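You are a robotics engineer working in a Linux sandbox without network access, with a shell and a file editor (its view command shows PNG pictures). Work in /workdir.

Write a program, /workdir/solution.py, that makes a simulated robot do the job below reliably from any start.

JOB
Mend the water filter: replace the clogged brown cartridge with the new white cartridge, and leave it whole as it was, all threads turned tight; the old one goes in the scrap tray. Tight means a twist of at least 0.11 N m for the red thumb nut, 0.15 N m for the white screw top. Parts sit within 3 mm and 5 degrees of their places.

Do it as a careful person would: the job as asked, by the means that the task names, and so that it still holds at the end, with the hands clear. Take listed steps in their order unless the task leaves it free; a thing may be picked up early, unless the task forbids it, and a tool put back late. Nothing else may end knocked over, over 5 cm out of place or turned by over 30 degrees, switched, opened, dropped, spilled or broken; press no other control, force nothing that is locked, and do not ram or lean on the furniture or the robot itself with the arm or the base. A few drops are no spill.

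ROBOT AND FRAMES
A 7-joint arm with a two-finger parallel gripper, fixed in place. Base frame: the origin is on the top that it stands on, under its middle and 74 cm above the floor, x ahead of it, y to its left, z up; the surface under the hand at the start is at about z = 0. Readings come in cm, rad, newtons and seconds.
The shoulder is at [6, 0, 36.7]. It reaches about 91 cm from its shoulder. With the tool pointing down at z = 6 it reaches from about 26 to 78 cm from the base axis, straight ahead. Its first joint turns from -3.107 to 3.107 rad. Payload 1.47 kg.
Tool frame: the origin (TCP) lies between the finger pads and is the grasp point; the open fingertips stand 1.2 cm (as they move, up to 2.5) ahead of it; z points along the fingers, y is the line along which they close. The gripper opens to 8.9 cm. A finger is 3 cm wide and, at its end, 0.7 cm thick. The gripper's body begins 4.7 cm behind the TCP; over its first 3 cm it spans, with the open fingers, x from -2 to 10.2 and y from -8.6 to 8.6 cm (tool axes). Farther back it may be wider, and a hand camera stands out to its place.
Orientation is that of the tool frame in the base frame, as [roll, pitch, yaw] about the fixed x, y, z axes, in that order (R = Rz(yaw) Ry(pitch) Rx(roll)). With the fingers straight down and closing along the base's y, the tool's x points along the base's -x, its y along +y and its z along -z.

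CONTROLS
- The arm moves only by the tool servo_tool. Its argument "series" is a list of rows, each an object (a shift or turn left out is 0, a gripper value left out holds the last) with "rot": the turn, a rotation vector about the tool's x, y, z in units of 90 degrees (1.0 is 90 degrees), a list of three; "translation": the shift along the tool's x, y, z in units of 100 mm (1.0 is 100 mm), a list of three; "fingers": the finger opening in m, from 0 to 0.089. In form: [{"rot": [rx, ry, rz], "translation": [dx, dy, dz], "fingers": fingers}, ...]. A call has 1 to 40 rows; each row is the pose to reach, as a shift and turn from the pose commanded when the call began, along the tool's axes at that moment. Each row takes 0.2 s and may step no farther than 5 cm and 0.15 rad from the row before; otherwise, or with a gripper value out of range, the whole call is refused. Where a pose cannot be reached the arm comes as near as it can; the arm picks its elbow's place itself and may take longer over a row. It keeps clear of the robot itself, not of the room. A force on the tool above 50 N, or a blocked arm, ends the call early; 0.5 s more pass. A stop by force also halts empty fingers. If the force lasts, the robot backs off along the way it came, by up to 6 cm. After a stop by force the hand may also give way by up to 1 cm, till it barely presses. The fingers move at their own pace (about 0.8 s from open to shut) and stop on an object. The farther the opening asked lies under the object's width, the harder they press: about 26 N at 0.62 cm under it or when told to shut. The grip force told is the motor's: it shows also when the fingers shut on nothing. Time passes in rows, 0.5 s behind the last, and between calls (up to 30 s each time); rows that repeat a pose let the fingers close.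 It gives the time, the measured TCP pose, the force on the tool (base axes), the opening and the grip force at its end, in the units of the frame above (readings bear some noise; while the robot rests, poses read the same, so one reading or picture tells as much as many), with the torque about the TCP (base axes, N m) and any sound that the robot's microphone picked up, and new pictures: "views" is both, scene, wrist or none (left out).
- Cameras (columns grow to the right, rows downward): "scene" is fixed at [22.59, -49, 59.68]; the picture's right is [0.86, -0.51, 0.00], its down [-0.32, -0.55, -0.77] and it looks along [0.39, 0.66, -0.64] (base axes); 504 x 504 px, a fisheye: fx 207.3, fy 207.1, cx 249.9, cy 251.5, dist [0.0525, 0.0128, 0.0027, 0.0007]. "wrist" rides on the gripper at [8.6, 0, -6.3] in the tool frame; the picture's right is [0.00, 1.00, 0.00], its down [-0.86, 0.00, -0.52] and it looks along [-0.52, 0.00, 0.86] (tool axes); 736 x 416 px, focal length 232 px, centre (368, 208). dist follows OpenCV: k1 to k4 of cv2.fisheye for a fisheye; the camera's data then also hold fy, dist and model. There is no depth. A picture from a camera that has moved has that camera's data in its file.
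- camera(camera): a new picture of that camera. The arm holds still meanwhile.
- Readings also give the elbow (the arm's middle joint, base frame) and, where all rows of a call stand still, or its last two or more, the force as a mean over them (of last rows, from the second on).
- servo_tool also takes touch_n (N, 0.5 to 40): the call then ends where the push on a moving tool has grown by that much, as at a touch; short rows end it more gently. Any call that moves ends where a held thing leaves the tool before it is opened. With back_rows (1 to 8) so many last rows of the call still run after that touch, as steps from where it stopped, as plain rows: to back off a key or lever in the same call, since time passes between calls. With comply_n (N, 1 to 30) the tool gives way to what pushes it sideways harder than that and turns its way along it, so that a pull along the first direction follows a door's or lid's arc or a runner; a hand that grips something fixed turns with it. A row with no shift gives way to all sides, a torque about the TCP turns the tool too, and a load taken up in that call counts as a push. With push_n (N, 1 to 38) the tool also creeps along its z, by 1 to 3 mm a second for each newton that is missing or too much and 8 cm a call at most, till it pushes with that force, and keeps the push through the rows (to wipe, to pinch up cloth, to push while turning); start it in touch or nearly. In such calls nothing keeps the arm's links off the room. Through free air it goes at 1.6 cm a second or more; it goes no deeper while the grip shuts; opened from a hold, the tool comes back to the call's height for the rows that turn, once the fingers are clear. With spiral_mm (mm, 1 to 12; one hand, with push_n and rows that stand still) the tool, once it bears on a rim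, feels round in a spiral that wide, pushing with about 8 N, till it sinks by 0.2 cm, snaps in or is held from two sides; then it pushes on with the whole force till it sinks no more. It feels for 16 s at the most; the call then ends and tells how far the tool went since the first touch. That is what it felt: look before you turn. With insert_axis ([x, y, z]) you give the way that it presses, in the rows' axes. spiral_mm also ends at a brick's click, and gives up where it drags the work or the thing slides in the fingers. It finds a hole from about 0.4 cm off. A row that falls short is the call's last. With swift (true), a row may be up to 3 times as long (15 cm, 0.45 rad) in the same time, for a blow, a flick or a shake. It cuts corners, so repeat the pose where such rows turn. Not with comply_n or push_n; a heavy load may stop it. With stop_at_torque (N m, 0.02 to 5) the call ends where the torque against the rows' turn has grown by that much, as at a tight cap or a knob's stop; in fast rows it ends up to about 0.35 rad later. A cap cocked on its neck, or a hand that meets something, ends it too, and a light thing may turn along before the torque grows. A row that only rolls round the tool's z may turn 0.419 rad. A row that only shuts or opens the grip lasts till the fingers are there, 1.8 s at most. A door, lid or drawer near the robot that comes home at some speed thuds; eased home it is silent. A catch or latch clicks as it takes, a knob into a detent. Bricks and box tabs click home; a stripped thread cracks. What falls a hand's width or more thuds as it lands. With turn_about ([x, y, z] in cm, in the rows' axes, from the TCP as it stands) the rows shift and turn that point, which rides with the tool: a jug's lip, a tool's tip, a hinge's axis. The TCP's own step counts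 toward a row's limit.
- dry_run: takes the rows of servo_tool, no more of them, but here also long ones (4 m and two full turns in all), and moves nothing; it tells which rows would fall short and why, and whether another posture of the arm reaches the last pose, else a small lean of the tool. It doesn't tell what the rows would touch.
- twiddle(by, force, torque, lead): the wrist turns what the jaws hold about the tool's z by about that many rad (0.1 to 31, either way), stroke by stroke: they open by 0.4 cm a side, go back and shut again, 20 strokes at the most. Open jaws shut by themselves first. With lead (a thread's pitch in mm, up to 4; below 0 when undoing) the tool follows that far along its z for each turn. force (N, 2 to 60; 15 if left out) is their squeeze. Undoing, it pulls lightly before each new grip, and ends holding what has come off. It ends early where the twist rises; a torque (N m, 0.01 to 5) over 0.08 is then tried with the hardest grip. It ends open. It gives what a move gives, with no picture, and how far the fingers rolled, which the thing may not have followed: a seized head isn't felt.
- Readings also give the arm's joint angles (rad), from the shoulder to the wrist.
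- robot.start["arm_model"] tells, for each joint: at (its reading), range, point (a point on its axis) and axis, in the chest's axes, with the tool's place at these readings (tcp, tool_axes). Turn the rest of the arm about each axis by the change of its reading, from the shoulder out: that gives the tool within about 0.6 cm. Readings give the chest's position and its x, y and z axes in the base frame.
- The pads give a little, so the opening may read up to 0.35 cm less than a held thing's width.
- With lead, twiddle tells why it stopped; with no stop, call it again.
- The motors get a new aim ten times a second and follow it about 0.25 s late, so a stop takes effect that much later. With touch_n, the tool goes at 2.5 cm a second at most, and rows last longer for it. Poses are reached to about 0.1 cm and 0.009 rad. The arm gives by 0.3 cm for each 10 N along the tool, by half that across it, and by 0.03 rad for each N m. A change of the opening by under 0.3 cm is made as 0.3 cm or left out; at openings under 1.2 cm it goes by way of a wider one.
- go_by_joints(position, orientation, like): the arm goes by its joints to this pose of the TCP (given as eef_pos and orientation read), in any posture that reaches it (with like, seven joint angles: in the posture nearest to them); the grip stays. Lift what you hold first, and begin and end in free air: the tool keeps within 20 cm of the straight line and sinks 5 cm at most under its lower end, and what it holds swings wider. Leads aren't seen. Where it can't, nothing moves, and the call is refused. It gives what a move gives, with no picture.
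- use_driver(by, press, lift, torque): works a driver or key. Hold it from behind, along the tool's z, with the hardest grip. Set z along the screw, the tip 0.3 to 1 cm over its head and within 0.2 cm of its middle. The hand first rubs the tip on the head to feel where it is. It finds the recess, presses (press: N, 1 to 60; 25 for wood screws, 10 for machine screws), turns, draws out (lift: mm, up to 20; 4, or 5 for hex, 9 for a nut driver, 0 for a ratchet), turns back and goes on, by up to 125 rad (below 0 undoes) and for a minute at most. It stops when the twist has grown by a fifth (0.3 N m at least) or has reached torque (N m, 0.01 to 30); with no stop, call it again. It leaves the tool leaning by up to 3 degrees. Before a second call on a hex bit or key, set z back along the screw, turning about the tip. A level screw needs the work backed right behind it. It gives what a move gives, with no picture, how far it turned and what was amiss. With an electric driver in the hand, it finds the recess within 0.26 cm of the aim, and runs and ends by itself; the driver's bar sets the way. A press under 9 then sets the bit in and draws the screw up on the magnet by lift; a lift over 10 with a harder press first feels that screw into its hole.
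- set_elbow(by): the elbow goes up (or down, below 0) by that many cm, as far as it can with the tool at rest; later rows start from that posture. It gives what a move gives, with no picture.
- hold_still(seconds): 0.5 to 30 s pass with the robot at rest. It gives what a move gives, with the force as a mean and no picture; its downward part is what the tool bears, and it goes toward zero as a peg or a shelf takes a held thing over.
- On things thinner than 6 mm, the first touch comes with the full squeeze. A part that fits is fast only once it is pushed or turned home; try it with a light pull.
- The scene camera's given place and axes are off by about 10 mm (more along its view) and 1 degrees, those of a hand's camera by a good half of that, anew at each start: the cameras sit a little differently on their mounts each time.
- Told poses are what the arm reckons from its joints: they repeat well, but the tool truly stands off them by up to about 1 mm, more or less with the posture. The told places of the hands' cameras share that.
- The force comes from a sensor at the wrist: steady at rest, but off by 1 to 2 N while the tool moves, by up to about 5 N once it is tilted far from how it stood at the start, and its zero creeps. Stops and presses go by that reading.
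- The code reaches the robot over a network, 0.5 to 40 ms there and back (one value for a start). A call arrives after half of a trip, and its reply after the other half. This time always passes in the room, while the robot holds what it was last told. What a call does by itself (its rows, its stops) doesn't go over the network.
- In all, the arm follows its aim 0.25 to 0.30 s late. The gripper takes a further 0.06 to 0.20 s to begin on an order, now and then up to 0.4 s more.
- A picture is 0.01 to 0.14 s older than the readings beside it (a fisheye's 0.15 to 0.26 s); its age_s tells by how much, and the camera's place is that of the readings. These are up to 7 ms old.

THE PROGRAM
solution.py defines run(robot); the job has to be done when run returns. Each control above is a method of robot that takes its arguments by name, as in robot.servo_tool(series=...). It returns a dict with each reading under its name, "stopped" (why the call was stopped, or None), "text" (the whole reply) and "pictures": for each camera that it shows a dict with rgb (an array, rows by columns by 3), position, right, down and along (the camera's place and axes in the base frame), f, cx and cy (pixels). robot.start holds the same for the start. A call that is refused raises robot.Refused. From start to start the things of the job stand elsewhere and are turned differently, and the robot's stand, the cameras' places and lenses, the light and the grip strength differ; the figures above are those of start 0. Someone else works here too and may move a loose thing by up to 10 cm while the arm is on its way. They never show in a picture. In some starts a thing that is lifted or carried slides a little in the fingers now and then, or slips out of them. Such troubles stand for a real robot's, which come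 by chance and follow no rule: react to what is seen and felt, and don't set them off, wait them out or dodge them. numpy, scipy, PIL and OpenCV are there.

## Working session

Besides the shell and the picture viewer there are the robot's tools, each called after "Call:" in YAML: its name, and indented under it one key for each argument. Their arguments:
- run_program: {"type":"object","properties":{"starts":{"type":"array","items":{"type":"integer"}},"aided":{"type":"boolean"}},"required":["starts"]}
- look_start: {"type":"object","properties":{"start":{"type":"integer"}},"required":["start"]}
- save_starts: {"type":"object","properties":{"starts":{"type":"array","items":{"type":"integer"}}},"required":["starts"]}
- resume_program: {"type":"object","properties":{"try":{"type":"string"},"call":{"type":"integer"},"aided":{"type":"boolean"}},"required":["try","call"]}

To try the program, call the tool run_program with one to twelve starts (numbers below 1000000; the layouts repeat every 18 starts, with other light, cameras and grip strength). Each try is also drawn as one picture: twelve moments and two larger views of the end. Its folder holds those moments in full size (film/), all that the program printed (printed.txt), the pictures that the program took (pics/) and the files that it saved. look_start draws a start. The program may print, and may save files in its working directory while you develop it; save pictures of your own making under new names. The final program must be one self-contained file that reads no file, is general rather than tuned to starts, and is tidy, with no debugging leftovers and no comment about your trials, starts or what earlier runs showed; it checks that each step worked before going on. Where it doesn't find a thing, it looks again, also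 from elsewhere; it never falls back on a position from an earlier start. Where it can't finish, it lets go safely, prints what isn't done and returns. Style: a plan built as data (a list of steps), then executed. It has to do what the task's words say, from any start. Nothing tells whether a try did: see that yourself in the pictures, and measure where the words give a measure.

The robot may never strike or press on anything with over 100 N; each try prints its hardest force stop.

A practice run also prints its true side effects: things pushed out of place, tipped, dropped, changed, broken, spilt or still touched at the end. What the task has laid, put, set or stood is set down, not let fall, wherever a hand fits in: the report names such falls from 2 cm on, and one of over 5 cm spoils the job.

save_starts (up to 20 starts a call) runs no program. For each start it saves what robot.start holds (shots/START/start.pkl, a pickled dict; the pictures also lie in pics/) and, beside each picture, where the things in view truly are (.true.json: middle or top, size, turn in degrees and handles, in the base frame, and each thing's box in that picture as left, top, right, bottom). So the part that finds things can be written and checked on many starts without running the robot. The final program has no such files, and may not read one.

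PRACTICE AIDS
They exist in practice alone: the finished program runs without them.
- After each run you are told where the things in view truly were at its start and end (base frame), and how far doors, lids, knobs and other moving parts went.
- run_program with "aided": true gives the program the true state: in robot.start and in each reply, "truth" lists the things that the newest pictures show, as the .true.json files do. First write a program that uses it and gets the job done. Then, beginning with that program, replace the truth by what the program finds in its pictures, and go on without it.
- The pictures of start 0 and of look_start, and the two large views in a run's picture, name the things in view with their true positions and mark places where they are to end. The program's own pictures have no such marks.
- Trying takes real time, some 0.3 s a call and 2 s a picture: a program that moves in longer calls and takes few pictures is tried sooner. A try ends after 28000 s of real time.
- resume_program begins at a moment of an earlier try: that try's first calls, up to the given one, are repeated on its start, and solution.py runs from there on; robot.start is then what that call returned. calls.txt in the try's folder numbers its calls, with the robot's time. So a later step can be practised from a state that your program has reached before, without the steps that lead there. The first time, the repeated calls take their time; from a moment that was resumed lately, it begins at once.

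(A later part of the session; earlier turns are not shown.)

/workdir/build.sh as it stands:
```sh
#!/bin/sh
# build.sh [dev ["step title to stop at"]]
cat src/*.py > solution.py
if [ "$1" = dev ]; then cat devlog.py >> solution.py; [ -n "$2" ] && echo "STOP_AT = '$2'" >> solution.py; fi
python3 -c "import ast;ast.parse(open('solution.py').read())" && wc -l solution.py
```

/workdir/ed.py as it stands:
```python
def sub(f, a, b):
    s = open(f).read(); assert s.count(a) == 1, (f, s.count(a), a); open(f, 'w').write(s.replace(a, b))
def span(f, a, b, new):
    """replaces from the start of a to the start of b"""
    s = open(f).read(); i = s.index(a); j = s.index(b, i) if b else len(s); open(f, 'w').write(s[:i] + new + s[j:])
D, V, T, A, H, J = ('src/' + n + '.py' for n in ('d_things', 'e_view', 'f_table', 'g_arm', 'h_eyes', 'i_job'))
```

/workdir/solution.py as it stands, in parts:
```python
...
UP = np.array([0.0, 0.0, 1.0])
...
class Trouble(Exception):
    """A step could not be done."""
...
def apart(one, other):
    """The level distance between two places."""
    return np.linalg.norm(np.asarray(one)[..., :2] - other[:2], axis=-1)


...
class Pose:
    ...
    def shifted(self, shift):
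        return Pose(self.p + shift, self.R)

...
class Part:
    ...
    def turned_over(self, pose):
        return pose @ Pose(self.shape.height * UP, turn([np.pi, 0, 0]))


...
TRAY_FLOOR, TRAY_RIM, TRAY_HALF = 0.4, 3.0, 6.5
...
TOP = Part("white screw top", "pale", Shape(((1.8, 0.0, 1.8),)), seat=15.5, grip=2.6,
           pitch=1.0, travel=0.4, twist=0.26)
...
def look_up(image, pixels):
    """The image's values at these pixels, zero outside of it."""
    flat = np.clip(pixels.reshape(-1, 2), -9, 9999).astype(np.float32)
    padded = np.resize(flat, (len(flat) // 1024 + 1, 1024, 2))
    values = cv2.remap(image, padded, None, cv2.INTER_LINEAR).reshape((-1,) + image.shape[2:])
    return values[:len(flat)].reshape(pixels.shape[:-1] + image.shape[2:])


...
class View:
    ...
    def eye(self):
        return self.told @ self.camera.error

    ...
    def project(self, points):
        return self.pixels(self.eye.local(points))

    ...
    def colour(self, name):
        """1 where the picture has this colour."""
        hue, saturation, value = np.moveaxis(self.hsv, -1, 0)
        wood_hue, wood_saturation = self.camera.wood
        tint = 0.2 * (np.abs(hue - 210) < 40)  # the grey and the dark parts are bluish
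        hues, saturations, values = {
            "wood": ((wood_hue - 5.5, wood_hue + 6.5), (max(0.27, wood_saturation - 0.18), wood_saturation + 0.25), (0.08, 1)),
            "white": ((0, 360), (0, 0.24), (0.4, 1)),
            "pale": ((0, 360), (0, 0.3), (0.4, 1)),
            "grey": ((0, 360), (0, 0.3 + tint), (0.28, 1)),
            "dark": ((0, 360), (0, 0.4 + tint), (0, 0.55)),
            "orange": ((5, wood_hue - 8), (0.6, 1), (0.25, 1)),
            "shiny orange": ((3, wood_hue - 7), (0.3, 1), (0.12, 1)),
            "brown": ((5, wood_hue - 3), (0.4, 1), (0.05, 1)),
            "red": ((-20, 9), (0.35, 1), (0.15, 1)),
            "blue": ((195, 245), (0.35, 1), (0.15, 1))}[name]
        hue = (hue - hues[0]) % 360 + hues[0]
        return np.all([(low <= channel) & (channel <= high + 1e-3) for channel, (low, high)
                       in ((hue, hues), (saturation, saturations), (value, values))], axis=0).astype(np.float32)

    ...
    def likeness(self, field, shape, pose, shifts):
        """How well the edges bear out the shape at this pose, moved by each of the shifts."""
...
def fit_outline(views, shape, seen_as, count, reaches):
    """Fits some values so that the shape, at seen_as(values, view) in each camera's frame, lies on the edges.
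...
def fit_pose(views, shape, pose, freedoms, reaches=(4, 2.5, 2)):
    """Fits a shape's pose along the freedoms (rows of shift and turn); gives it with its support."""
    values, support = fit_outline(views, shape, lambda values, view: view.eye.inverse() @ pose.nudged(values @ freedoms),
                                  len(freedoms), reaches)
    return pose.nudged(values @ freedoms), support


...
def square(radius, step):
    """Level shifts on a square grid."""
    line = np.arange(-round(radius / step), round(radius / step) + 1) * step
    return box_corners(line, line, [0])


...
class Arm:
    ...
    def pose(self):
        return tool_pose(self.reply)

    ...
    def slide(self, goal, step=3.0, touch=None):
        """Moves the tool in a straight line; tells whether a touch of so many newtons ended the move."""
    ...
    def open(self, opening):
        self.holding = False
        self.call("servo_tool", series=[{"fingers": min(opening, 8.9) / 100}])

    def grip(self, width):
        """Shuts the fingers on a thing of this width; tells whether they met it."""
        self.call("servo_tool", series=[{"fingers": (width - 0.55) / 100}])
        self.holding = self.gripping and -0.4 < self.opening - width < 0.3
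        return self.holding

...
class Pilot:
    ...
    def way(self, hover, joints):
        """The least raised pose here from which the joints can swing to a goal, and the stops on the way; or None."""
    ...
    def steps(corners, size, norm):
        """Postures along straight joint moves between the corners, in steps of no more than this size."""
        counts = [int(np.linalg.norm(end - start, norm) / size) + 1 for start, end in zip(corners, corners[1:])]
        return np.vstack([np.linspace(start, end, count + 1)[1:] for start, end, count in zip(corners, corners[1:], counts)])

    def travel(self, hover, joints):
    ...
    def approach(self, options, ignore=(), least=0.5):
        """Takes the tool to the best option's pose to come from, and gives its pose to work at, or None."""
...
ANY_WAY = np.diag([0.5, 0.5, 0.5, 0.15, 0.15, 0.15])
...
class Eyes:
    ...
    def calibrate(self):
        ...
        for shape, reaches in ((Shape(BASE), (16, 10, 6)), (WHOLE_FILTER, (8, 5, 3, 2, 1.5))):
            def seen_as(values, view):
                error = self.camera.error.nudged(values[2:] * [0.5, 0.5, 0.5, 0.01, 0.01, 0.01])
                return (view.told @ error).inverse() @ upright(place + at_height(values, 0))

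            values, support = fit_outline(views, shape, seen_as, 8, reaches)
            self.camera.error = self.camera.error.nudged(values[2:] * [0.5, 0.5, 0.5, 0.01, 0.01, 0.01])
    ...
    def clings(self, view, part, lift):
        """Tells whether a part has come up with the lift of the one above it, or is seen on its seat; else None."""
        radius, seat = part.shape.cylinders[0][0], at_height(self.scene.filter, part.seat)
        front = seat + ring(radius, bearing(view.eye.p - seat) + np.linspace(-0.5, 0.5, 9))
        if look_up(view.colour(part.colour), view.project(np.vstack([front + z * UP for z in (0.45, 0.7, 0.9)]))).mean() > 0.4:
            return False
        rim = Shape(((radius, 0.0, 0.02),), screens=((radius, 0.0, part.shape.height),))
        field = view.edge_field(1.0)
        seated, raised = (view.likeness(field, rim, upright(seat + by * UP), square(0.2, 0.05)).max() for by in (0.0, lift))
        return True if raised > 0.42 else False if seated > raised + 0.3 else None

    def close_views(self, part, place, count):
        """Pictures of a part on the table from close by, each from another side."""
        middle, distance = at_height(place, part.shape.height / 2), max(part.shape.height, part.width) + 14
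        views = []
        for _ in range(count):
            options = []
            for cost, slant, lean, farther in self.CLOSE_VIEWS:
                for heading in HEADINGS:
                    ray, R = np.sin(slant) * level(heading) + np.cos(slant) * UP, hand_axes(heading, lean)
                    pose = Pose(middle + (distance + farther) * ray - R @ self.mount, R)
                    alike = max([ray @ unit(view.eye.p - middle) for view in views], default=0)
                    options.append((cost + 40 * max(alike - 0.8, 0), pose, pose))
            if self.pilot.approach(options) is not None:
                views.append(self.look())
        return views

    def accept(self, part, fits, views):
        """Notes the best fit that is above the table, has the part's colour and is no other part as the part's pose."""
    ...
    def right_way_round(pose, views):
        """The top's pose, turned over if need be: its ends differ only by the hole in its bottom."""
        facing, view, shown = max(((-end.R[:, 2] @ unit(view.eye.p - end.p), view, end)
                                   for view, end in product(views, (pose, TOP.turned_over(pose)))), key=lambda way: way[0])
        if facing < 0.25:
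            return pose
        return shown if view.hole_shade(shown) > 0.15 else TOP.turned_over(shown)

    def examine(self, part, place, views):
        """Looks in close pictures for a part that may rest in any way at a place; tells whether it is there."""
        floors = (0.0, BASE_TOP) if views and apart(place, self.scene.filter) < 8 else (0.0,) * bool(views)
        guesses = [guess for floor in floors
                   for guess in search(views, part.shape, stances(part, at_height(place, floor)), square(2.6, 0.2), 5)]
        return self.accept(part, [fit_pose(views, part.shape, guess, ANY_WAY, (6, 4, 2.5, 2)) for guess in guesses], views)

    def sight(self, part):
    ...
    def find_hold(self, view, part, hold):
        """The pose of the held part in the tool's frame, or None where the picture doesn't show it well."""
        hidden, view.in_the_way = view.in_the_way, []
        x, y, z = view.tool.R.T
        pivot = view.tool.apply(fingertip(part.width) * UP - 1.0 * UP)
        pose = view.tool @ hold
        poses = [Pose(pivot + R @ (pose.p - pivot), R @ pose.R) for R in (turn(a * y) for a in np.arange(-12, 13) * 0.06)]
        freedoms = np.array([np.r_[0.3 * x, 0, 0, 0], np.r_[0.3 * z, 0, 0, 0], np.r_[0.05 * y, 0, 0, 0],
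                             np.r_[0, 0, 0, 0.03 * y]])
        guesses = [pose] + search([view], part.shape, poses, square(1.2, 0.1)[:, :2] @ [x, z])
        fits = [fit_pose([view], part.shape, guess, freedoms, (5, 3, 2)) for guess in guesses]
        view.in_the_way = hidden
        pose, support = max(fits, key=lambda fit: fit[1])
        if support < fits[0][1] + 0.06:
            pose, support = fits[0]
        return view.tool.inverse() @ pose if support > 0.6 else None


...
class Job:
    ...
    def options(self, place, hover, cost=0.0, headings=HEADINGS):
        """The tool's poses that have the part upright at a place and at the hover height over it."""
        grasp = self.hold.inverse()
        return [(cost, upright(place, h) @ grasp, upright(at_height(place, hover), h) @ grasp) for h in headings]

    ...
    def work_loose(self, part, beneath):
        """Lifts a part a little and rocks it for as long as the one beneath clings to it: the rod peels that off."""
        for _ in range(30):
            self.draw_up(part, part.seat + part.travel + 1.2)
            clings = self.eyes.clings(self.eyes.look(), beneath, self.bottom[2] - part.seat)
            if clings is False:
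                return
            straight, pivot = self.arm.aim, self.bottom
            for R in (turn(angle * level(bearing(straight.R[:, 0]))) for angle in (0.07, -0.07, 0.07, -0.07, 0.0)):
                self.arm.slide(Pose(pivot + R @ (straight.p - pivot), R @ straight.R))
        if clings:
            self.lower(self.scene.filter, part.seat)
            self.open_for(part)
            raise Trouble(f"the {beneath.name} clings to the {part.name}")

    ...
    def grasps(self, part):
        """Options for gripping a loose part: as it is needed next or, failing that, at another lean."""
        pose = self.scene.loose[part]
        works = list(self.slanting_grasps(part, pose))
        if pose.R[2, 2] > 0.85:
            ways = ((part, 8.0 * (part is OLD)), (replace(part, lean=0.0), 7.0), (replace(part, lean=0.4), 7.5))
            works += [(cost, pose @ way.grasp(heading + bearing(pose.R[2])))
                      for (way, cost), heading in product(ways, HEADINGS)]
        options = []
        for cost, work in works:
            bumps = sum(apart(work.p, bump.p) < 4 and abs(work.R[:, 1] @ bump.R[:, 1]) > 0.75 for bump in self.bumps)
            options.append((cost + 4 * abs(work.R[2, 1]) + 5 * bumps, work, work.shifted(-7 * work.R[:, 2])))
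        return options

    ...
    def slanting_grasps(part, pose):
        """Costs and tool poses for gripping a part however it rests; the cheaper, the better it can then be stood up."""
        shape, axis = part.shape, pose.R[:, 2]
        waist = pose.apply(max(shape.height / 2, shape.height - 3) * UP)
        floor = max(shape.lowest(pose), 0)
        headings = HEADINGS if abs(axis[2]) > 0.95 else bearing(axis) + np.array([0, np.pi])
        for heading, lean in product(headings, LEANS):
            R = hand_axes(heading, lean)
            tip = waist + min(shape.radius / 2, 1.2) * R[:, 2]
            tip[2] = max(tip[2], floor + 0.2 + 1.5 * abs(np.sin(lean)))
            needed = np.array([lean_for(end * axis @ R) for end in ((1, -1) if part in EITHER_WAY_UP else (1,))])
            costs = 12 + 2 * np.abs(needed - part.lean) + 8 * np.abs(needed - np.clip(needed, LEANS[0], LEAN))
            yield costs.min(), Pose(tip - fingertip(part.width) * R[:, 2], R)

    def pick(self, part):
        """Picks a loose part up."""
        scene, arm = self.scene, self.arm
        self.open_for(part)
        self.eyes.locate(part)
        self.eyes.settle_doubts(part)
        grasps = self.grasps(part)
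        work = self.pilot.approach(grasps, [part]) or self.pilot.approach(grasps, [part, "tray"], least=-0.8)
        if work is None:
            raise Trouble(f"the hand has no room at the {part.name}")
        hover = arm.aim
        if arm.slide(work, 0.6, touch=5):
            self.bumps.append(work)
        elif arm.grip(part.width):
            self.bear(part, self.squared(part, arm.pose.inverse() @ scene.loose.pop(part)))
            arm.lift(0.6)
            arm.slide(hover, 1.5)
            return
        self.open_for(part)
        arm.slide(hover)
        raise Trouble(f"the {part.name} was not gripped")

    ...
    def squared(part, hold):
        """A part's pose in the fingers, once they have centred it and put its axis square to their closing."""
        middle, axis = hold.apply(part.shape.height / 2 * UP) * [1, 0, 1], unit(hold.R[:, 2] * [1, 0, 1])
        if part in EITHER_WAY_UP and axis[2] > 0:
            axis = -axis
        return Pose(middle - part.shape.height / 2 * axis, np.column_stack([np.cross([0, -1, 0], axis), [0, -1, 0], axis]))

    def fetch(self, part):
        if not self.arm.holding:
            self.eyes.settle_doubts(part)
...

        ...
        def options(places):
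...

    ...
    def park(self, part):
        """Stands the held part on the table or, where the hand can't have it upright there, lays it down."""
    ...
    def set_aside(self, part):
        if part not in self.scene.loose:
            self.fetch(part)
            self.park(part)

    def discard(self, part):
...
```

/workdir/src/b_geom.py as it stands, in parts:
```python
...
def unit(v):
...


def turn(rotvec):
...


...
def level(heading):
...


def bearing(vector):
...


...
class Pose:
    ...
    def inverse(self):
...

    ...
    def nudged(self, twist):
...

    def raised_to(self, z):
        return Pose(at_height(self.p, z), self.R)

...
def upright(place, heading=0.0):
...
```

```bash
cd /workdir; cat > e1.py <<'EOF'
from ed import *
sub(J, '''        if part not in self.scene.loose:
            self.fetch(part)
            self.park(part)
''', '''        self.fetch(part)
        self.park(part)
''')
sub(J, '''            bumps = sum(apart(work.p, bump.p) < 4 and abs(work.R[:, 1] @ bump.R[:, 1]) > 0.75 for bump in self.bumps)
''', '''            bumps = sum(1 + (work.R[:, 2] @ bump.R[:, 2] > 0.93) for bump in self.bumps
                        if apart(work.p, bump.p) < 4 and abs(work.R[:, 1] @ bump.R[:, 1]) > 0.75)
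''')
sub(J, '''        work = self.pilot.approach(grasps, [part]) or self.pilot.approach(grasps, [part, "tray"], least=-0.8)
        if work is None:
            raise Trouble(f"the hand has no room at the {part.name}")
        hover = arm.aim
        if arm.slide(work, 0.6, touch=5):
            self.bumps.append(work)
        elif arm.grip(part.width):
''', '''        for ignore, least in (([part], 0.5), ([part], -0.1), ([part, "tray"], -0.1), ([part, "tray"], -0.8)):
            work = self.pilot.approach(grasps, ignore, least)
            if work:
                break
        else:
            raise Trouble(f"the hand has no room at the {part.name}")
        hover = arm.aim
        if arm.slide(work, 0.6, touch=5):
            self.bumps.append(work)
            arm.slide(arm.aim.shifted(0.3 * UP - 0.2 * work.R[:, 2]))
        if np.linalg.norm(arm.aim.p - work.p) < 1.0 and arm.grip(part.width):
''')
EOF
PYTHONPATH=. python3 e1.py; ./build.sh; python3 -c "import solution"; awk 'length>120{print FILENAME": "FNR": "length}' src/*.py; python3 -m pyflakes solution.py 2>&1 | head; sed -n 262,280p src/h_eyes.py
```

```text
1632 solution.py
src/e_view.py: 88: 127
src/e_view.py: 179: 121
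src/g_arm.py: 189: 125
src/h_eyes.py: 161: 127
src/h_eyes.py: 165: 124
src/h_eyes.py: 201: 123
src/h_eyes.py: 211: 123
src/h_eyes.py: 269: 121
src/h_eyes.py: 270: 122
src/h_eyes.py: 282: 122
src/i_job.py: 160: 121
src/i_job.py: 205: 123
python3.13: No module named pyflakes

    def sight_tray(self, views, within=14):
        """Finds the tray, of which the pictures may show a part only, near where it was; tells whether it is there."""
        table = Table(views)
        seen = np.minimum(table.count(None, [TRAY_RIM])[..., 0], 1)
        layer = (seen * (2 * table.share("shiny orange", TRAY_RIM) - 1)).astype(np.float32)
        offsets = box_corners(np.arange(-10, 11), np.arange(-10, 11), [0])
        outlines = [np.abs(offsets @ turn(heading * UP)).max(1).reshape(21, 21) for heading in np.arange(9) * np.pi / 18]
        area = np.max([cv2.filter2D(layer, -1, np.clip(TRAY_HALF + 0.5 - outline, 0, 1)) for outline in outlines], axis=0)
        area *= apart(table.cells, self.scene.tray) < within
        if area.max() > 35:
            self.scene.tray = table.cells.reshape(-1, 3)[area.argmax()]
        return area.max() > 35

    def find_hold(self, view, part, hold):
        """The pose of the held part in the tool's frame, or None where the picture doesn't show it well."""
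        hidden, view.in_the_way = view.in_the_way, []
        x, y, z = view.tool.R.T
        pivot = view.tool.apply(fingertip(part.width) * UP - 1.0 * UP)
```

```bash
cd /workdir; cat > e2.py <<'EOF'
from ed import *
sub(V, '''        wood_hue, wood_saturation = self.camera.wood
''', '''        wood_hue, wood_saturation = self.camera.wood
        palest_wood = max(0.27, wood_saturation - 0.18)
''')
sub(V, '''(max(0.27, wood_saturation - 0.18), wood_saturation + 0.25)''', '''(palest_wood, wood_saturation + 0.25)''')
sub(V, '''    values, support = fit_outline(views, shape, lambda values, view: view.eye.inverse() @ pose.nudged(values @ freedoms),
                                  len(freedoms), reaches)
''', '''    def seen_as(values, view):
        return view.eye.inverse() @ pose.nudged(values @ freedoms)

    values, support = fit_outline(views, shape, seen_as, len(freedoms), reaches)
''')
sub(A, '''        counts = [int(np.linalg.norm(end - start, norm) / size) + 1 for start, end in zip(corners, corners[1:])]
        return np.vstack([np.linspace(start, end, count + 1)[1:] for start, end, count in zip(corners, corners[1:], counts)])
''', '''        return np.vstack([np.linspace(start, end, int(np.linalg.norm(end - start, norm) / size) + 2)[1:]
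                          for start, end in zip(corners, corners[1:])])
''')
sub(H, '''        if look_up(view.colour(part.colour), view.project(np.vstack([front + z * UP for z in (0.45, 0.7, 0.9)]))).mean() > 0.4:
''', '''        wall = np.vstack([front + z * UP for z in (0.45, 0.7, 0.9)])
        if look_up(view.colour(part.colour), view.project(wall)).mean() > 0.4:
''')
sub(H, '''        seated, raised = (view.likeness(field, rim, upright(seat + by * UP), square(0.2, 0.05)).max() for by in (0.0, lift))
''', '''        seated, raised = (view.likeness(field, rim, upright(seat + by * UP), square(0.2, 0.05)).max()
                          for by in (0.0, lift))
''')
sub(H, '''        facing, view, shown = max(((-end.R[:, 2] @ unit(view.eye.p - end.p), view, end)
                                   for view, end in product(views, (pose, TOP.turned_over(pose)))), key=lambda way: way[0])
''', '''        ways = [(-end.R[:, 2] @ unit(view.eye.p - end.p), view, end)
                for view, end in product(views, (pose, TOP.turned_over(pose)))]
        facing, view, shown = max(ways, key=lambda way: way[0])
''')
sub(H, '''        return self.accept(part, [fit_pose(views, part.shape, guess, ANY_WAY, (6, 4, 2.5, 2)) for guess in guesses], views)
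''', '''        fits = [fit_pose(views, part.shape, guess, ANY_WAY, (6, 4, 2.5, 2)) for guess in guesses]
        return self.accept(part, fits, views)
''')
sub(H, '''        outlines = [np.abs(offsets @ turn(heading * UP)).max(1).reshape(21, 21) for heading in np.arange(9) * np.pi / 18]
        area = np.max([cv2.filter2D(layer, -1, np.clip(TRAY_HALF + 0.5 - outline, 0, 1)) for outline in outlines], axis=0)
''', '''        squares = [np.clip(TRAY_HALF + 0.5 - np.abs(offsets @ turn(heading * UP)).max(1), 0, 1).reshape(21, 21)
                   for heading in np.arange(9) * np.pi / 18]
        area = np.max([cv2.filter2D(layer, -1, kernel) for kernel in squares], axis=0)
''')
sub(H, '''        poses = [Pose(pivot + R @ (pose.p - pivot), R @ pose.R) for R in (turn(a * y) for a in np.arange(-12, 13) * 0.06)]
''', '''        poses = [pose.turned(turn(angle * y), pivot) for angle in np.arange(-12, 13) * 0.06]
''')
sub('src/b_geom.py', '''    def raised_to(self, z):
''', '''    def turned(self, R, pivot):
        return Pose(pivot + R @ (self.p - pivot), R @ self.R)

    def raised_to(self, z):
''')
sub(J, '''            for R in (turn(angle * level(bearing(straight.R[:, 0]))) for angle in (0.07, -0.07, 0.07, -0.07, 0.0)):
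                self.arm.slide(Pose(pivot + R @ (straight.p - pivot), R @ straight.R))
''', '''            for angle in (0.07, -0.07, 0.07, -0.07, 0.0):
                self.arm.slide(straight.turned(turn(angle * level(bearing(straight.R[:, 0]))), pivot))
''')
sub(J, '''"""Costs and tool poses for gripping a part however it rests; the cheaper, the better it can then be stood up."""''',
       '''"""Costs and tool poses for gripping a part however it rests; the cheaper, the better it can be stood up."""''')
sub(J, '''        return Pose(middle - part.shape.height / 2 * axis, np.column_stack([np.cross([0, -1, 0], axis), [0, -1, 0], axis]))
''', '''        side = np.array([0.0, -1.0, 0.0])
        return Pose(middle - part.shape.height / 2 * axis, np.column_stack([np.cross(side, axis), side, axis]))
''')
sub(H, '''                    alike = max([ray @ unit(view.eye.p - middle) for view in views], default=0)
                    options.append((cost + 40 * max(alike - 0.8, 0), pose, pose))
''', '''                    sameness = max([ray @ unit(view.eye.p - middle) for view in views], default=0)
                    options.append((cost + 40 * max(sameness - 0.8, 0), pose, pose))
''')
EOF
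PYTHONPATH=. python3 e2.py; ./build.sh; python3 -c "import solution"; awk 'length>120{print FILENAME": "FNR": "length}' src/*.py
python3 - <<'EOF'
import ast,re,collections
s=open('/workdir/solution.py').read()
t=ast.parse(s)
names=set()
for n in ast.walk(t):
    if isinstance(n,(ast.FunctionDef,ast.ClassDef)): names.add(n.name)
    if isinstance(n,ast.Name) and isinstance(n.ctx,ast.Store): names.add(n.id)
    if isinstance(n,ast.Attribute) and isinstance(n.ctx,ast.Store): names.add(n.attr)
c=collections.Counter(re.findall(r'\w+',s))
print([n for n in names if c[n]<2])
EOF
cp -r src src_043
```

```text
1644 solution.py
['__matmul__', 'run']
```

Call:
run_program:
  starts: [112,113,114,115,116,117,118,119,120,121,122,123]

```text
start 112: the program ran to its end; ended at 1270 s after 408 calls; force stops 0; side effects: none; picture: runs/043_start112/film.png
truly, at the start (base frame, cm): water filter base middle [30.2, -38.3, 8.3], turned -118.0 degrees; new white cartridge middle [19.0, -20.2, 2.6], turned -75.0 degrees; carbon block middle [30.2, -38.3, 8.8], turned -118.0 degrees; pressure plate middle [30.2, -38.3, 10.8], turned -118.0 degrees; filter cover middle [30.2, -38.3, 8.9], turned -118.0 degrees; red thumb nut middle [30.2, -38.3, 12.3], turned -118.0 degrees; white screw top middle [30.2, -38.3, 16.4], turned -118.0 degrees; clogged brown cartridge middle [30.2, -38.3, 4.2], turned -118.0 degrees; filter scrap top [23.5, -63.4, 0.4], turned -65.0 degrees; scrap tray middle [23.5, -63.4, 1.5], turned -65.0 degrees; water filter leaflet middle [55.2, -32.4, 13.3], turned -85.0 degrees
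truly, at the end (base frame, cm): water filter base middle [30.2, -38.3, 8.3], turned -118.0 degrees; new white cartridge middle [30.1, -38.3, 4.2], turned -74.0 degrees; carbon block middle [30.1, -38.2, 8.8], turned 148.0 degrees; pressure plate middle [30.1, -38.2, 10.8], turned -173.0 degrees; filter cover middle [30.2, -38.3, 8.9], turned -83.0 degrees; red thumb nut middle [30.2, -38.3, 12.3], turned -139.0 degrees; white screw top middle [30.2, -38.3, 16.4], turned -162.0 degrees; clogged brown cartridge middle [24.2, -63.0, 2.4], turned -173.0 degrees; filter scrap top [23.6, -63.4, 0.4], turned -65.0 degrees; water filter leaflet middle [55.2, -32.4, 13.3], turned -85.0 degrees; cartridge board middle [21.4, -14.9, 0.4], turned -93.0 degrees; scrap tray middle [23.6, -63.4, 1.5], turned -65.0 degrees
screw the thumb nut tight: the red thumb nut was not gripped
The filter is mended.

start 113: the program ran to its end; ended at 1247 s after 403 calls; force stops 0; side effects: none; picture: runs/043_start113/film.png
truly, at the start (base frame, cm): water filter base middle [30.9, -39.5, 8.3], turned -88.0 degrees; new white cartridge middle [15.9, -12.2, 2.7], turned -8.0 degrees; carbon block middle [30.9, -39.5, 8.8], turned -88.0 degrees; pressure plate middle [30.9, -39.5, 10.8], turned -88.0 degrees; filter cover middle [30.9, -39.5, 8.9], turned -88.0 degrees; red thumb nut middle [30.9, -39.5, 12.3], turned -88.0 degrees; white screw top middle [30.9, -39.5, 16.4], turned -88.0 degrees; clogged brown cartridge middle [30.9, -39.5, 4.2], turned -88.0 degrees; filter scrap top [21.1, -61.1, 0.4], turned -87.0 degrees; cartridge board middle [21.0, -16.5, 0.4], turned -83.0 degrees; water filter leaflet middle [52.5, -38.2, 13.3], turned -95.0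 degrees
truly, at the end (base frame, cm): water filter base middle [30.9, -39.5, 8.3], turned -88.0 degrees; new white cartridge middle [31.0, -39.6, 4.2], turned 81.0 degrees; pressure plate middle [30.9, -39.6, 10.8], turned 20.0 degrees; filter cover middle [30.9, -39.6, 8.9], turned -105.0 degrees; red thumb nut middle [30.9, -39.5, 12.3], turned 157.0 degrees; white screw top middle [30.9, -39.5, 16.4], turned 34.0 degrees; clogged brown cartridge middle [19.1, -61.0, 2.4], turned -88.0 degrees; filter scrap top [21.1, -61.1, 0.4], turned -87.0 degrees; water filter leaflet middle [52.5, -38.2, 13.3], turned -95.0 degrees; scrap tray middle [21.1, -61.1, 1.5], turned -87.0 degrees; cartridge board middle [21.0, -16.5, 0.4], turned -83.0 degrees
The filter is mended.

start 114: the program ran to its end; ended at 1294 s after 405 calls; force stops 0; side effects: none; picture: runs/043_start114/film.png
truly, at the start (base frame, cm): water filter base middle [32.5, 31.3, 8.3], turned 123.0 degrees; new white cartridge middle [32.4, 6.3, 2.8], turned 16.0 degrees; blue spacer middle [32.5, 31.3, 6.7], turned 123.0 degrees; carbon block middle [32.5, 31.3, 8.8], turned 123.0 degrees; pressure plate middle [32.5, 31.3, 10.8], turned 123.0 degrees; filter cover middle [32.5, 31.3, 8.9], turned 123.0 degrees; red thumb nut middle [32.5, 31.3, 12.3], turned 123.0 degrees; white screw top middle [32.5, 31.3, 16.4], turned 123.0 degrees; clogged brown cartridge middle [32.5, 31.3, 4.2], turned 123.0 degrees; filter scrap top [27.9, 59.4, 0.4], turned 108.0 degrees; cartridge board middle [27.9, 9.2, 0.4], turned 98.0 degrees
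truly, at the end (base frame, cm): water filter base middle [32.5, 31.2, 8.3], turned 123.0 degrees; new white cartridge middle [32.6, 31.2, 4.2], turned 20.0 degrees; pressure plate middle [32.6, 31.3, 10.8], turned 86.0 degrees; filter cover middle [32.5, 31.3, 8.9], turned -93.0 degrees; white screw top middle [32.5, 31.2, 16.4], turned 79.0 degrees; clogged brown cartridge middle [28.0, 59.0, 2.4], turned 123.0 degrees; filter scrap top [27.9, 59.4, 0.4], turned 108.0 degrees; cartridge board middle [27.9, 9.3, 0.4], turned 99.0 degrees; water filter leaflet middle [0.2, 43.5, 13.3], turned 110.0 degrees; scrap tray middle [27.9, 59.4, 1.5], turned 108.0 degrees
The filter is mended.

start 115: the program ran to its end; ended at 1345 s after 475 calls; force stops 0; side effects: none; picture: runs/043_start115/film.png
truly, at the start (base frame, cm): water filter base middle [27.5, -43.9, 8.3], turned -95.0 degrees; new white cartridge middle [24.6, -21.4, 2.8], turned -105.0 degrees; blue spacer middle [27.5, -43.9, 6.7], turned -95.0 degrees; carbon block middle [27.5, -43.9, 8.8], turned -95.0 degrees; pressure plate middle [27.5, -43.9, 10.8], turned -95.0 degrees; filter cover middle [27.5, -43.9, 8.9], turned -95.0 degrees; red thumb nut middle [27.5, -43.9, 12.3], turned -95.0 degrees; white screw top middle [27.5, -43.9, 16.4], turned -95.0 degrees; clogged brown cartridge middle [27.5, -43.9, 4.2], turned -95.0 degrees; filter scrap top [25.1, -68.7, 0.4], turned -103.0 degrees
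truly, at the end (base frame, cm): water filter base middle [27.5, -43.9, 8.3], turned -95.0 degrees; new white cartridge middle [27.5, -43.9, 4.2], turned -142.0 degrees; carbon block middle [27.6, -43.9, 8.8], turned -42.0 degrees; pressure plate middle [27.6, -43.9, 10.8], turned -132.0 degrees; filter cover middle [27.4, -43.9, 8.9], turned -96.0 degrees; white screw top middle [27.5, -43.9, 16.4], turned 29.0 degrees; clogged brown cartridge middle [24.8, -69.1, 2.4], turned -113.0 degrees; filter scrap top [25.1, -68.7, 0.4], turned -103.0 degrees; water filter leaflet middle [53.1, -46.6, 13.3], turned -79.0 degrees; cartridge board middle [21.2, -25.2, 0.4], turned -86.0 degrees; scrap tray middle [25.1, -68.7, 1.5], turned -103.0 degrees
fit the carbon block: the carbon block finds no way down the rod
The filter is mended.

start 116: the program ran to its end; ended at 1274 s after 435 calls; force stops 0; side effects: none; picture: runs/043_start116/film.png
truly, at the start (base frame, cm): water filter base middle [28.8, 34.6, 8.3], turned 68.0 degrees; new white cartridge middle [31.4, 10.0, 2.8], turned -44.0 degrees; blue spacer middle [28.8, 34.6, 6.7], turned 68.0 degrees; carbon block middle [28.8, 34.6, 8.8], turned 68.0 degrees; pressure plate middle [28.8, 34.6, 10.8], turned 68.0 degrees; filter cover middle [28.8, 34.6, 8.9], turned 68.0 degrees; red thumb nut middle [28.8, 34.6, 12.3], turned 68.0 degrees; white screw top middle [28.8, 34.6, 16.4], turned 68.0 degrees; clogged brown cartridge middle [28.8, 34.6, 4.2], turned 68.0 degrees; filter scrap top [27.4, 55.4, 0.4], turned 83.0 degrees; scrap tray middle [27.4, 55.4, 1.5], turned 83.0 degrees; water filter leaflet middle [-3.1, 66.5, 13.3], turned 101.0 degrees; cartridge board middle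 [29.3, 11.5, 0.4], turned 75.0 degrees
truly, at the end (base frame, cm): water filter base middle [28.8, 34.6, 8.3], turned 67.0 degrees; new white cartridge middle [28.9, 34.6, 4.2], turned -11.0 degrees; carbon block middle [28.8, 34.6, 8.8], turned 118.0 degrees; pressure plate middle [28.8, 34.6, 10.8], turned 85.0 degrees; filter cover middle [28.9, 34.6, 8.9], turned 157.0 degrees; red thumb nut middle [28.8, 34.6, 12.3], turned 95.0 degrees; white screw top middle [28.8, 34.6, 16.4], turned -83.0 degrees; clogged brown cartridge middle [28.1, 55.1, 2.4], turned 69.0 degrees; filter scrap top [27.4, 55.4, 0.4], turned 83.0 degrees; scrap tray middle [27.4, 55.4, 1.5], turned 83.0 degrees; cartridge board middle [29.3, 11.5, 0.4], turned 75.0 degrees
fit the spacer: the blue spacer was not gripped
The filter is mended.

start 117: the program ran to its end; ended at 1277 s after 429 calls; force stops 0; side effects: none; picture: runs/043_start117/film.png
truly, at the start (base frame, cm): water filter base middle [17.2, 34.9, 8.3], turned 38.0 degrees; new white cartridge middle [25.7, 11.2, 2.8], turned -125.0 degrees; pressure plate middle [17.2, 34.9, 10.8], turned 38.0 degrees; filter cover middle [17.2, 34.9, 8.9], turned 38.0 degrees; white screw top middle [17.2, 34.9, 16.4], turned 38.0 degrees; filter scrap top [25.4, 64.3, 0.4], turned 93.0 degrees; cartridge board middle [28.8, 14.0, 0.4], turned 100.0 degrees
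truly, at the end (base frame, cm): water filter base middle [17.2, 35.0, 8.3], turned 36.0 degrees; new white cartridge middle [17.3, 35.0, 4.2], turned 144.0 degrees; pressure plate middle [17.1, 35.0, 10.8], turned -31.0 degrees; filter cover middle [17.2, 35.0, 8.9], turned 54.0 degrees; red thumb nut middle [17.2, 35.0, 12.3], turned 70.0 degrees; white screw top middle [17.2, 35.0, 16.4], turned 154.0 degrees; clogged brown cartridge middle [25.2, 63.9, 2.4], turned -18.0 degrees; filter scrap top [25.4, 64.3, 0.4], turned 93.0 degrees; water filter leaflet middle [-6.3, 48.3, 13.3], turned 89.0 degrees; cartridge board middle [28.8, 14.0, 0.4], turned 100.0 degrees
fit the pressure plate: the pressure plate was not gripped
The filter is mended.

start 118: the program ran to its end; ended at 1221 s after 372 calls; force stops 0; side effects: none; picture: runs/043_start118/film.png
truly, at the start (base frame, cm): water filter base middle [30.4, -45.7, 8.3], turned -75.0 degrees; new white cartridge middle [22.8, -26.4, 2.8], turned 99.0 degrees; blue spacer middle [30.4, -45.7, 6.7], turned -75.0 degrees; carbon block middle [30.4, -45.7, 8.8], turned -75.0 degrees; pressure plate middle [30.4, -45.7, 10.8], turned -75.0 degrees; filter cover middle [30.4, -45.7, 8.9], turned -75.0 degrees; red thumb nut middle [30.4, -45.7, 12.3], turned -75.0 degrees; white screw top middle [30.4, -45.7, 16.4], turned -75.0 degrees; clogged brown cartridge middle [30.4, -45.7, 4.2], turned -75.0 degrees; filter scrap top [21.6, -67.8, 0.4], turned -108.0 degrees; scrap tray middle [21.6, -67.8, 1.5], turned -108.0 degrees; cartridge board middle [20.7, -24.8, 0.4], turned -93.0 degrees
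truly, at the end (base frame, cm): water filter base middle [30.4, -45.6, 8.3], turned -75.0 degrees; new white cartridge middle [30.4, -45.7, 4.2], turned 94.0 degrees; carbon block middle [30.4, -45.6, 8.8], turned 178.0 degrees; pressure plate middle [30.4, -45.7, 10.8], turned -69.0 degrees; filter cover middle [30.4, -45.6, 8.9], turned -74.0 degrees; red thumb nut middle [30.4, -45.6, 12.3], turned 105.0 degrees; white screw top middle [30.4, -45.6, 16.4], turned -12.0 degrees; clogged brown cartridge middle [21.9, -68.0, 2.4], turned -110.0 degrees; filter scrap top [21.6, -67.8, 0.4], turned -108.0 degrees; water filter leaflet middle [54.7, -36.1, 13.3], turned -92.0 degrees; cartridge board middle [20.7, -24.8, 0.4], turned -93.0 degrees; scrap tray middle [21.6, -67.8, 1.5], turned -108.0 degrees
The filter is mended.

start 119: the program ran to its end; ended at 1299 s after 439 calls; force stops 0; side effects: none; picture: runs/043_start119/film.png
truly, at the start (base frame, cm): water filter base middle [21.1, 40.7, 8.3], turned 49.0 degrees; new white cartridge middle [30.1, 11.0, 2.8], turned 79.0 degrees; filter cover middle [21.1, 40.7, 8.9], turned 49.0 degrees; clogged brown cartridge middle [21.1, 40.7, 4.2], turned 49.0 degrees; cartridge board middle [29.4, 14.8, 0.4], turned 90.0 degrees
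truly, at the end (base frame, cm): water filter base middle [21.1, 40.6, 8.3], turned 50.0 degrees; new white cartridge middle [21.2, 40.6, 4.2], turned 100.0 degrees; pressure plate middle [21.2, 40.7, 10.8], turned 47.0 degrees; filter cover middle [21.2, 40.7, 8.9], turned 32.0 degrees; red thumb nut middle [21.1, 40.6, 12.3], turned -9.0 degrees; white screw top middle [21.1, 40.6, 16.4], turned 11.0 degrees; clogged brown cartridge middle [25.1, 63.0, 2.4], turned 30.0 degrees; water filter leaflet middle [-3.9, 43.8, 13.3], turned 96.0 degrees; scrap tray middle [25.2, 62.5, 1.5], turned 105.0 degrees; cartridge board middle [29.4, 14.8, 0.4], turned 90.0 degrees
fit the pressure plate: the part slipped out of the fingers
The filter is mended.

start 120: the program ran to its end; ended at 1278 s after 421 calls; force stops 0; side effects: none; picture: runs/043_start120/film.png
truly, at the start (base frame, cm): water filter base middle [15.6, 36.6, 8.3], turned 64.0 degrees; new white cartridge middle [28.5, 11.0, 2.8], turned 134.0 degrees; carbon block middle [15.6, 36.6, 8.8], turned 64.0 degrees; pressure plate middle [15.6, 36.6, 10.8], turned 64.0 degrees; filter cover middle [15.6, 36.6, 8.9], turned 64.0 degrees; red thumb nut middle [15.6, 36.6, 12.3], turned 64.0 degrees; white screw top middle [15.6, 36.6, 16.4], turned 64.0 degrees; clogged brown cartridge middle [15.6, 36.6, 4.2], turned 64.0 degrees; filter scrap top [30.5, 59.5, 0.4], turned 91.0 degrees; water filter leaflet middle [-7.3, 57.3, 13.3], turned 101.0 degrees; cartridge board middle [27.8, 15.5, 0.4], turned 86.0 degrees; scrap tray middle [30.5, 59.5, 1.5], turned 91.0 degrees
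truly, at the end (base frame, cm): water filter base middle [15.7, 36.5, 8.3], turned 64.0 degrees; new white cartridge middle [15.7, 36.6, 4.2], turned 153.0 degrees; carbon block middle [15.6, 36.7, 8.8], turned 82.0 degrees; pressure plate middle [15.7, 36.6, 10.8], turned 154.0 degrees; filter cover middle [15.7, 36.6, 8.9], turned 83.0 degrees; red thumb nut middle [15.7, 36.5, 12.3], turned 20.0 degrees; white screw top middle [15.7, 36.5, 16.4], turned -125.0 degrees; clogged brown cartridge middle [30.0, 60.0, 2.4], turned 46.0 degrees; filter scrap top [30.5, 59.5, 0.4], turned 91.0 degrees; water filter leaflet middle [-7.3, 57.3, 13.3], turned 101.0 degrees; cartridge board middle [27.8, 15.5, 0.4], turned 86.0 degrees; scrap tray middle [30.5, 59.5, 1.5], turned 91.0 degrees
The filter is mended.

start 121: the program ran to its end; ended at 1312 s after 443 calls; force stops 0; side effects: none; picture: runs/043_start121/film.png
truly, at the start (base frame, cm): water filter base middle [30.0, -47.8, 8.3], turned 70.0 degrees; new white cartridge middle [30.7, -71.0, 2.8], turned -103.0 degrees; blue spacer middle [30.0, -47.8, 6.7], turned 70.0 degrees; carbon block middle [30.0, -47.8, 8.8], turned 70.0 degrees; pressure plate middle [30.0, -47.8, 10.8], turned 70.0 degrees; filter cover middle [30.0, -47.8, 8.9], turned 70.0 degrees; red thumb nut middle [30.0, -47.8, 12.3], turned 70.0 degrees; white screw top middle [30.0, -47.8, 16.4], turned 70.0 degrees; clogged brown cartridge middle [30.0, -47.8, 4.2], turned 70.0 degrees; filter scrap top [29.9, -19.2, 0.4], turned 111.0 degrees; water filter leaflet middle [0.5, -55.8, 13.3], turned 92.0 degrees; scrap tray middle [29.9, -19.2, 1.5], turned 111.0 degrees
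truly, at the end (base frame, cm): water filter base middle [30.0, -47.7, 8.3], turned 70.0 degrees; new white cartridge middle [30.1, -47.7, 4.2], turned -140.0 degrees; carbon block middle [29.9, -47.8, 8.8], turned 28.0 degrees; pressure plate middle [29.9, -47.8, 10.8], turned 177.0 degrees; filter cover middle [30.1, -47.7, 8.9], turned 84.0 degrees; red thumb nut middle [30.0, -47.7, 12.3], turned -132.0 degrees; white screw top middle [30.0, -47.7, 16.4], turned -48.0 degrees; clogged brown cartridge middle [30.1, -19.1, 2.4], turned 144.0 degrees; filter scrap top [29.9, -19.2, 0.4], turned 111.0 degrees; cartridge board middle [32.9, -67.3, 0.4], turned 109.0 degrees; water filter leaflet middle [0.5, -55.8, 13.3], turned 92.0 degrees; scrap tray middle [29.9, -19.2, 1.5], turned 111.0 degrees
take off the pressure plate: the part slipped out of the fingers
take off the carbon block: the part slipped out of the fingers
The filter is mended.

start 122: the program ran to its end; ended at 1210 s after 388 calls; force stops 0; side effects: none; picture: runs/043_start122/film.png
truly, at the start (base frame, cm): water filter base middle [26.5, 34.4, 8.3], turned 81.0 degrees; new white cartridge middle [32.8, 18.4, 2.8], turned 158.0 degrees; carbon block middle [26.5, 34.4, 8.8], turned 81.0 degrees; pressure plate middle [26.5, 34.4, 10.8], turned 81.0 degrees; filter cover middle [26.5, 34.4, 8.9], turned 81.0 degrees; white screw top middle [26.5, 34.4, 16.4], turned 81.0 degrees; clogged brown cartridge middle [26.5, 34.4, 4.2], turned 81.0 degrees; filter scrap top [25.6, 58.0, 0.4], turned 78.0 degrees; scrap tray middle [25.6, 58.0, 1.5], turned 78.0 degrees; cartridge board middle [28.5, 15.7, 0.4], turned 90.0 degrees
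truly, at the end (base frame, cm): water filter base middle [26.5, 34.3, 8.3], turned 81.0 degrees; new white cartridge middle [26.6, 34.3, 4.2], turned 115.0 degrees; pressure plate middle [26.6, 34.3, 10.8], turned 8.0 degrees; filter cover middle [26.6, 34.3, 8.9], turned 45.0 degrees; red thumb nut middle [26.5, 34.3, 12.3], turned -129.0 degrees; white screw top middle [26.5, 34.3, 16.4], turned 63.0 degrees; clogged brown cartridge middle [26.1, 58.0, 2.4], turned -27.0 degrees; filter scrap top [25.6, 58.0, 0.4], turned 78.0 degrees; cartridge board middle [28.5, 15.7, 0.4], turned 90.0 degrees; scrap tray middle [25.6, 58.0, 1.5], turned 78.0 degrees; water filter leaflet middle [-7.7, 49.5, 13.3], turned 103.0 degrees
The filter is mended.

start 123: the program ran to its end; ended at 1214 s after 378 calls; force stops 0; side effects: none; picture: runs/043_start123/film.png
truly, at the start (base frame, cm): water filter base middle [30.5, -44.4, 8.3], turned -136.0 degrees; new white cartridge middle [23.1, -25.1, 2.8], turned -133.0 degrees; blue spacer middle [30.5, -44.4, 6.7], turned -136.0 degrees; carbon block middle [30.5, -44.4, 8.8], turned -136.0 degrees; pressure plate middle [30.5, -44.4, 10.8], turned -136.0 degrees; filter cover middle [30.5, -44.4, 8.9], turned -136.0 degrees; red thumb nut middle [30.5, -44.4, 12.3], turned -136.0 degrees; white screw top middle [30.5, -44.4, 16.4], turned -136.0 degrees; clogged brown cartridge middle [30.5, -44.4, 4.2], turned -136.0 degrees; filter scrap top [22.0, -66.6, 0.4], turned -78.0 degrees; water filter leaflet middle [54.4, -41.7, 13.3], turned -88.0 degrees; cartridge board middle [20.2, -24.5, 0.4], turned -103.0 degrees; yellow t-shirt middle [26.1, 6.7, 3.6], its own corners (two of the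 hem, then the upper outer ends) [[19.1, 7.3, 0.1], [25.4, 6.2, 0.1], [31.7, 0.6, 1.2], [20.1, 12.3, 0.4]], the middle of its top edge [34.6, 6.4, 0.2], 17% lying open
truly, at the end (base frame, cm): water filter base middle [30.5, -44.3, 8.3], turned -136.0 degrees; new white cartridge middle [30.5, -44.5, 4.2], turned -78.0 degrees; pressure plate middle [30.4, -44.4, 10.8], turned 110.0 degrees; filter cover middle [30.6, -44.4, 8.9], turned -154.0 degrees; red thumb nut middle [30.5, -44.3, 12.3], turned -99.0 degrees; white screw top middle [30.5, -44.3, 16.4], turned -179.0 degrees; clogged brown cartridge middle [21.1, -67.0, 2.4], turned 153.0 degrees; filter scrap top [22.0, -66.6, 0.4], turned -78.0 degrees; water filter leaflet middle [54.4, -41.7, 13.3], turned -88.0 degrees; cartridge board middle [20.2, -24.5, 0.4], turned -103.0 degrees; scrap tray middle [22.0, -66.6, 1.5], turned -78.0 degrees
The filter is mended.
```

```bash
cd /workdir; ls runs/043_start112; head -5 runs/043_start112/calls.txt; ls runs/043_start112/pics | wc -l; cat pw.py; cat x_head.py; cat devlog.py
```

```text
calls.txt
film
film.png
pics
printed.txt
solution.py
1 1.2 s servo_tool
2 3.3 s go_by_joints
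3 5.4 s go_by_joints
4 7.5 s go_by_joints
5 8.2 s servo_tool
152
import sys
from PIL import Image, ImageDraw
# pw.py cols scale crop|- RUN:n,n  (n = number in the file name)
cols, scale = int(sys.argv[1]), float(sys.argv[2]); crop = None if sys.argv[3] == '-' else tuple(map(int, sys.argv[3].split(',')))
ims = []
for a in sys.argv[4:]:
    run, ns = a.split(':')
    for n in ns.split(','):
        i = Image.open(f'runs/{run}/pics/{int(n):03d}_wrist.png').convert('RGB')
        if crop: i = i.crop(crop)
        i = i.resize((int(i.width * scale), int(i.height * scale)), Image.LANCZOS); ImageDraw.Draw(i).text((3, 3), f'{run}:{n}', fill=(255, 255, 0)); ims.append(i)
w, h = ims[0].size; o = Image.new('RGB', (w * cols, h * ((len(ims) + cols - 1) // cols)))
for k, i in enumerate(ims): o.paste(i, (k % cols * w, k // cols * h))
o.save('v/a.png')
def run(robot):
    arm = Arm(robot); arm.holding = False
    def tell(tag):
        r = robot.servo_tool(series=[{}], views="wrist"); arm.reply = r
        T = {t["name"]: t for t in r["truth"]}
        print(tag, r["time_s"], "z", r["eef_pos"][2], "F", r["contact_force"], r["ft_torque"], [(n[:4], *T[n]["centre"], T[n]["tilt"], T[n]["yaw"]) for n in NAMES if n in T])
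    experiment(robot, arm, tell)


# ======== dev logging (not part of the solution)
import pickle as _pk, time as _tm, traceback as _tb
np.set_printoptions(precision=2, suppress=True, linewidth=250)
_LOG = open("log.txt", "w"); _REPLIES = []; _ST = {"n": 0, "truth": {}, "job": None}
_NAMES = {OLD: "clogged brown cartridge", NEW: "new white cartridge", COVER: "filter cover"}
def _log(*a): print(*a, file=_LOG, flush=True)
def _true(part):
    t = _ST["truth"].get(_NAMES.get(part, getattr(part, "name", part)))
    return None if t is None else (np.array(t["centre"]), t["tilt"])
_call = Arm.call
def _dcall(self, control, **kw):
    try:
        return _call(self, control, **kw)
    finally:
        r = self.reply; _ST["n"] += 1
        extra = [x[:200] for x in r["text"].split("\n") if x.split(":")[0] not in ("time_s", "eef_pos", "orientation", "contact_force", "ft_torque", "gripper_width", "gripper_force", "joint angles", "elbow", "chest position", "chest axes", "truth") and not x.startswith(("mean force", "picture"))]
        if "views" in kw:
            _ST["truth"] = {t["name"]: t for t in r.get("truth", [])}
            j = _ST["job"]
            _REPLIES.append({k: v for k, v in r.items() if k != "pictures"} | {"n": _ST["n"], "holding": self.holding, "step": _ST.get("step"), "error": (j.eyes.camera.error.p, j.eyes.camera.error.R), "wood": j.eyes.camera.wood})
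            _log(f"   #{_ST['n']} pic{len(_REPLIES)} t={r['time_s']}")
        else:
            _log(f"   #{_ST['n']} {control[:5]} t={r['time_s']} p={np.array(r['eef_pos'])} F={np.array(r['contact_force'])} w={r['gripper_width']} g={r['gripper_force']}", f"q={self.joints}" if control != "servo_tool" else "", "touch" if "touch_n" in kw else "", *extra)
Arm.call = _dcall
_fp = fit_pose
def fit_pose(*a, **k):
    p, s = _fp(*a, **k); _ST.setdefault("sup", []).append(round(s, 2)); return p, s
_fo = fit_outline
def fit_outline(*a, **k):
    v, s = _fo(*a, **k); _ST["fo"] = s; return v, s
def _wrap(cls, name, tell):
    f = getattr(cls, name)
    def g(self, *a, **k):
        _ST["sup"] = []; t0 = _tm.process_time()
        out = f(self, *a, **k)
        try: _log(f" {name}", tell(self, out, *a), _ST["sup"], f"cpu{_tm.process_time() - t0:.1f}")
        except Exception as e: _log(f" {name} logfail {e!r}")
        return out
    setattr(cls, name, g)
def _err(p, part):
    t = _true(part); return "" if t is None else f"err={p - t[0]} tilt={t[1]}"
def _tilt(pose): return round(float(np.degrees(np.arccos(np.clip(pose.R[2, 2], -1, 1)))), 1)
def _loose(s, out, part, *a):
    return f"{part.name} {out} " + (f"{s.scene.middle(part)} mytilt={_tilt(s.scene.loose[part])} {_err(s.scene.middle(part), part)}" if out else f"true={_true(part)}")
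_wrap(Eyes, "calibrate", lambda s, out: f"{len(out)} {s.camera.error.p} {np.degrees(turn_between(np.eye(3), s.camera.error.R))} sup={_ST['fo']:.2f} {s.scene.filter} {_err(s.scene.filter + 8.3 * UP, 'water filter base')}")
_wrap(Eyes, "find_base", lambda s, out, *a: "NONE" if out is None else f"{out} {_err(out + 8.3 * UP, 'water filter base')}")
_wrap(Eyes, "clings", lambda s, out, view, part, lift: f"{part.name} {out} lift={lift:.2f} " + (f"true up={_true(part)[0][2] - part.seat - part.shape.height / 2:.1f}" if _true(part) else ""))
_wrap(Eyes, "sight_tray", lambda s, out, *a: f"{out} {s.scene.tray} {_err(s.scene.tray + 1.5 * UP, 'scrap tray')}")
_wrap(Eyes, "examine", _loose); _wrap(Eyes, "sight", _loose)
_wrap(Eyes, "height_on_rod", lambda s, out, view, part, *a: f"{part.name} {out} seat={part.seat} true={_true(part)}")
def _hold(s, out, view, part, hold):
    if out is None: return f"{part.name} NONE true={_true(part)}"
    e = part.grasp(0) @ out; e0 = part.grasp(0) @ hold; m = (view.tool @ out).apply(part.shape.height / 2 * UP)
    return f"{part.name} dev={e.p} pitch={np.degrees(np.arcsin(e.R[0, 2])):.1f} was={e0.p} {np.degrees(np.arcsin(e0.R[0, 2])):.1f} mytilt={_tilt(view.tool @ out)} {_err(m, part)}"
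_wrap(Eyes, "find_hold", _hold)
_wrap(Pilot, "approach", lambda s, out, *a: "NONE" if out is None else f"{out.p} head={bearing(out.R[:, 0]):.2f}")
_wrap(Job, "lower", lambda s, out, place, exp: f"{place} exp={exp:.2f} -> {out}")
_attempt = attempt
def attempt(job, title, step, part):
    _ST["job"] = job; _ST["step"] = title; _log("==", title)
    def logged(job, part):
        try: step(job, part)
        except Trouble as t: _log("!! TROUBLE", t); raise
    if title == globals().get("STOP_AT"): raise SystemExit
    return _attempt(job, title, logged, part)
_run = run
def run(robot):
    try: _run(robot)
    except SystemExit: pass
    except Exception: _log(_tb.format_exc()); print(_tb.format_exc()[-600:])
    finally: _pk.dump(_REPLIES, open("replies.pkl", "wb"))
```

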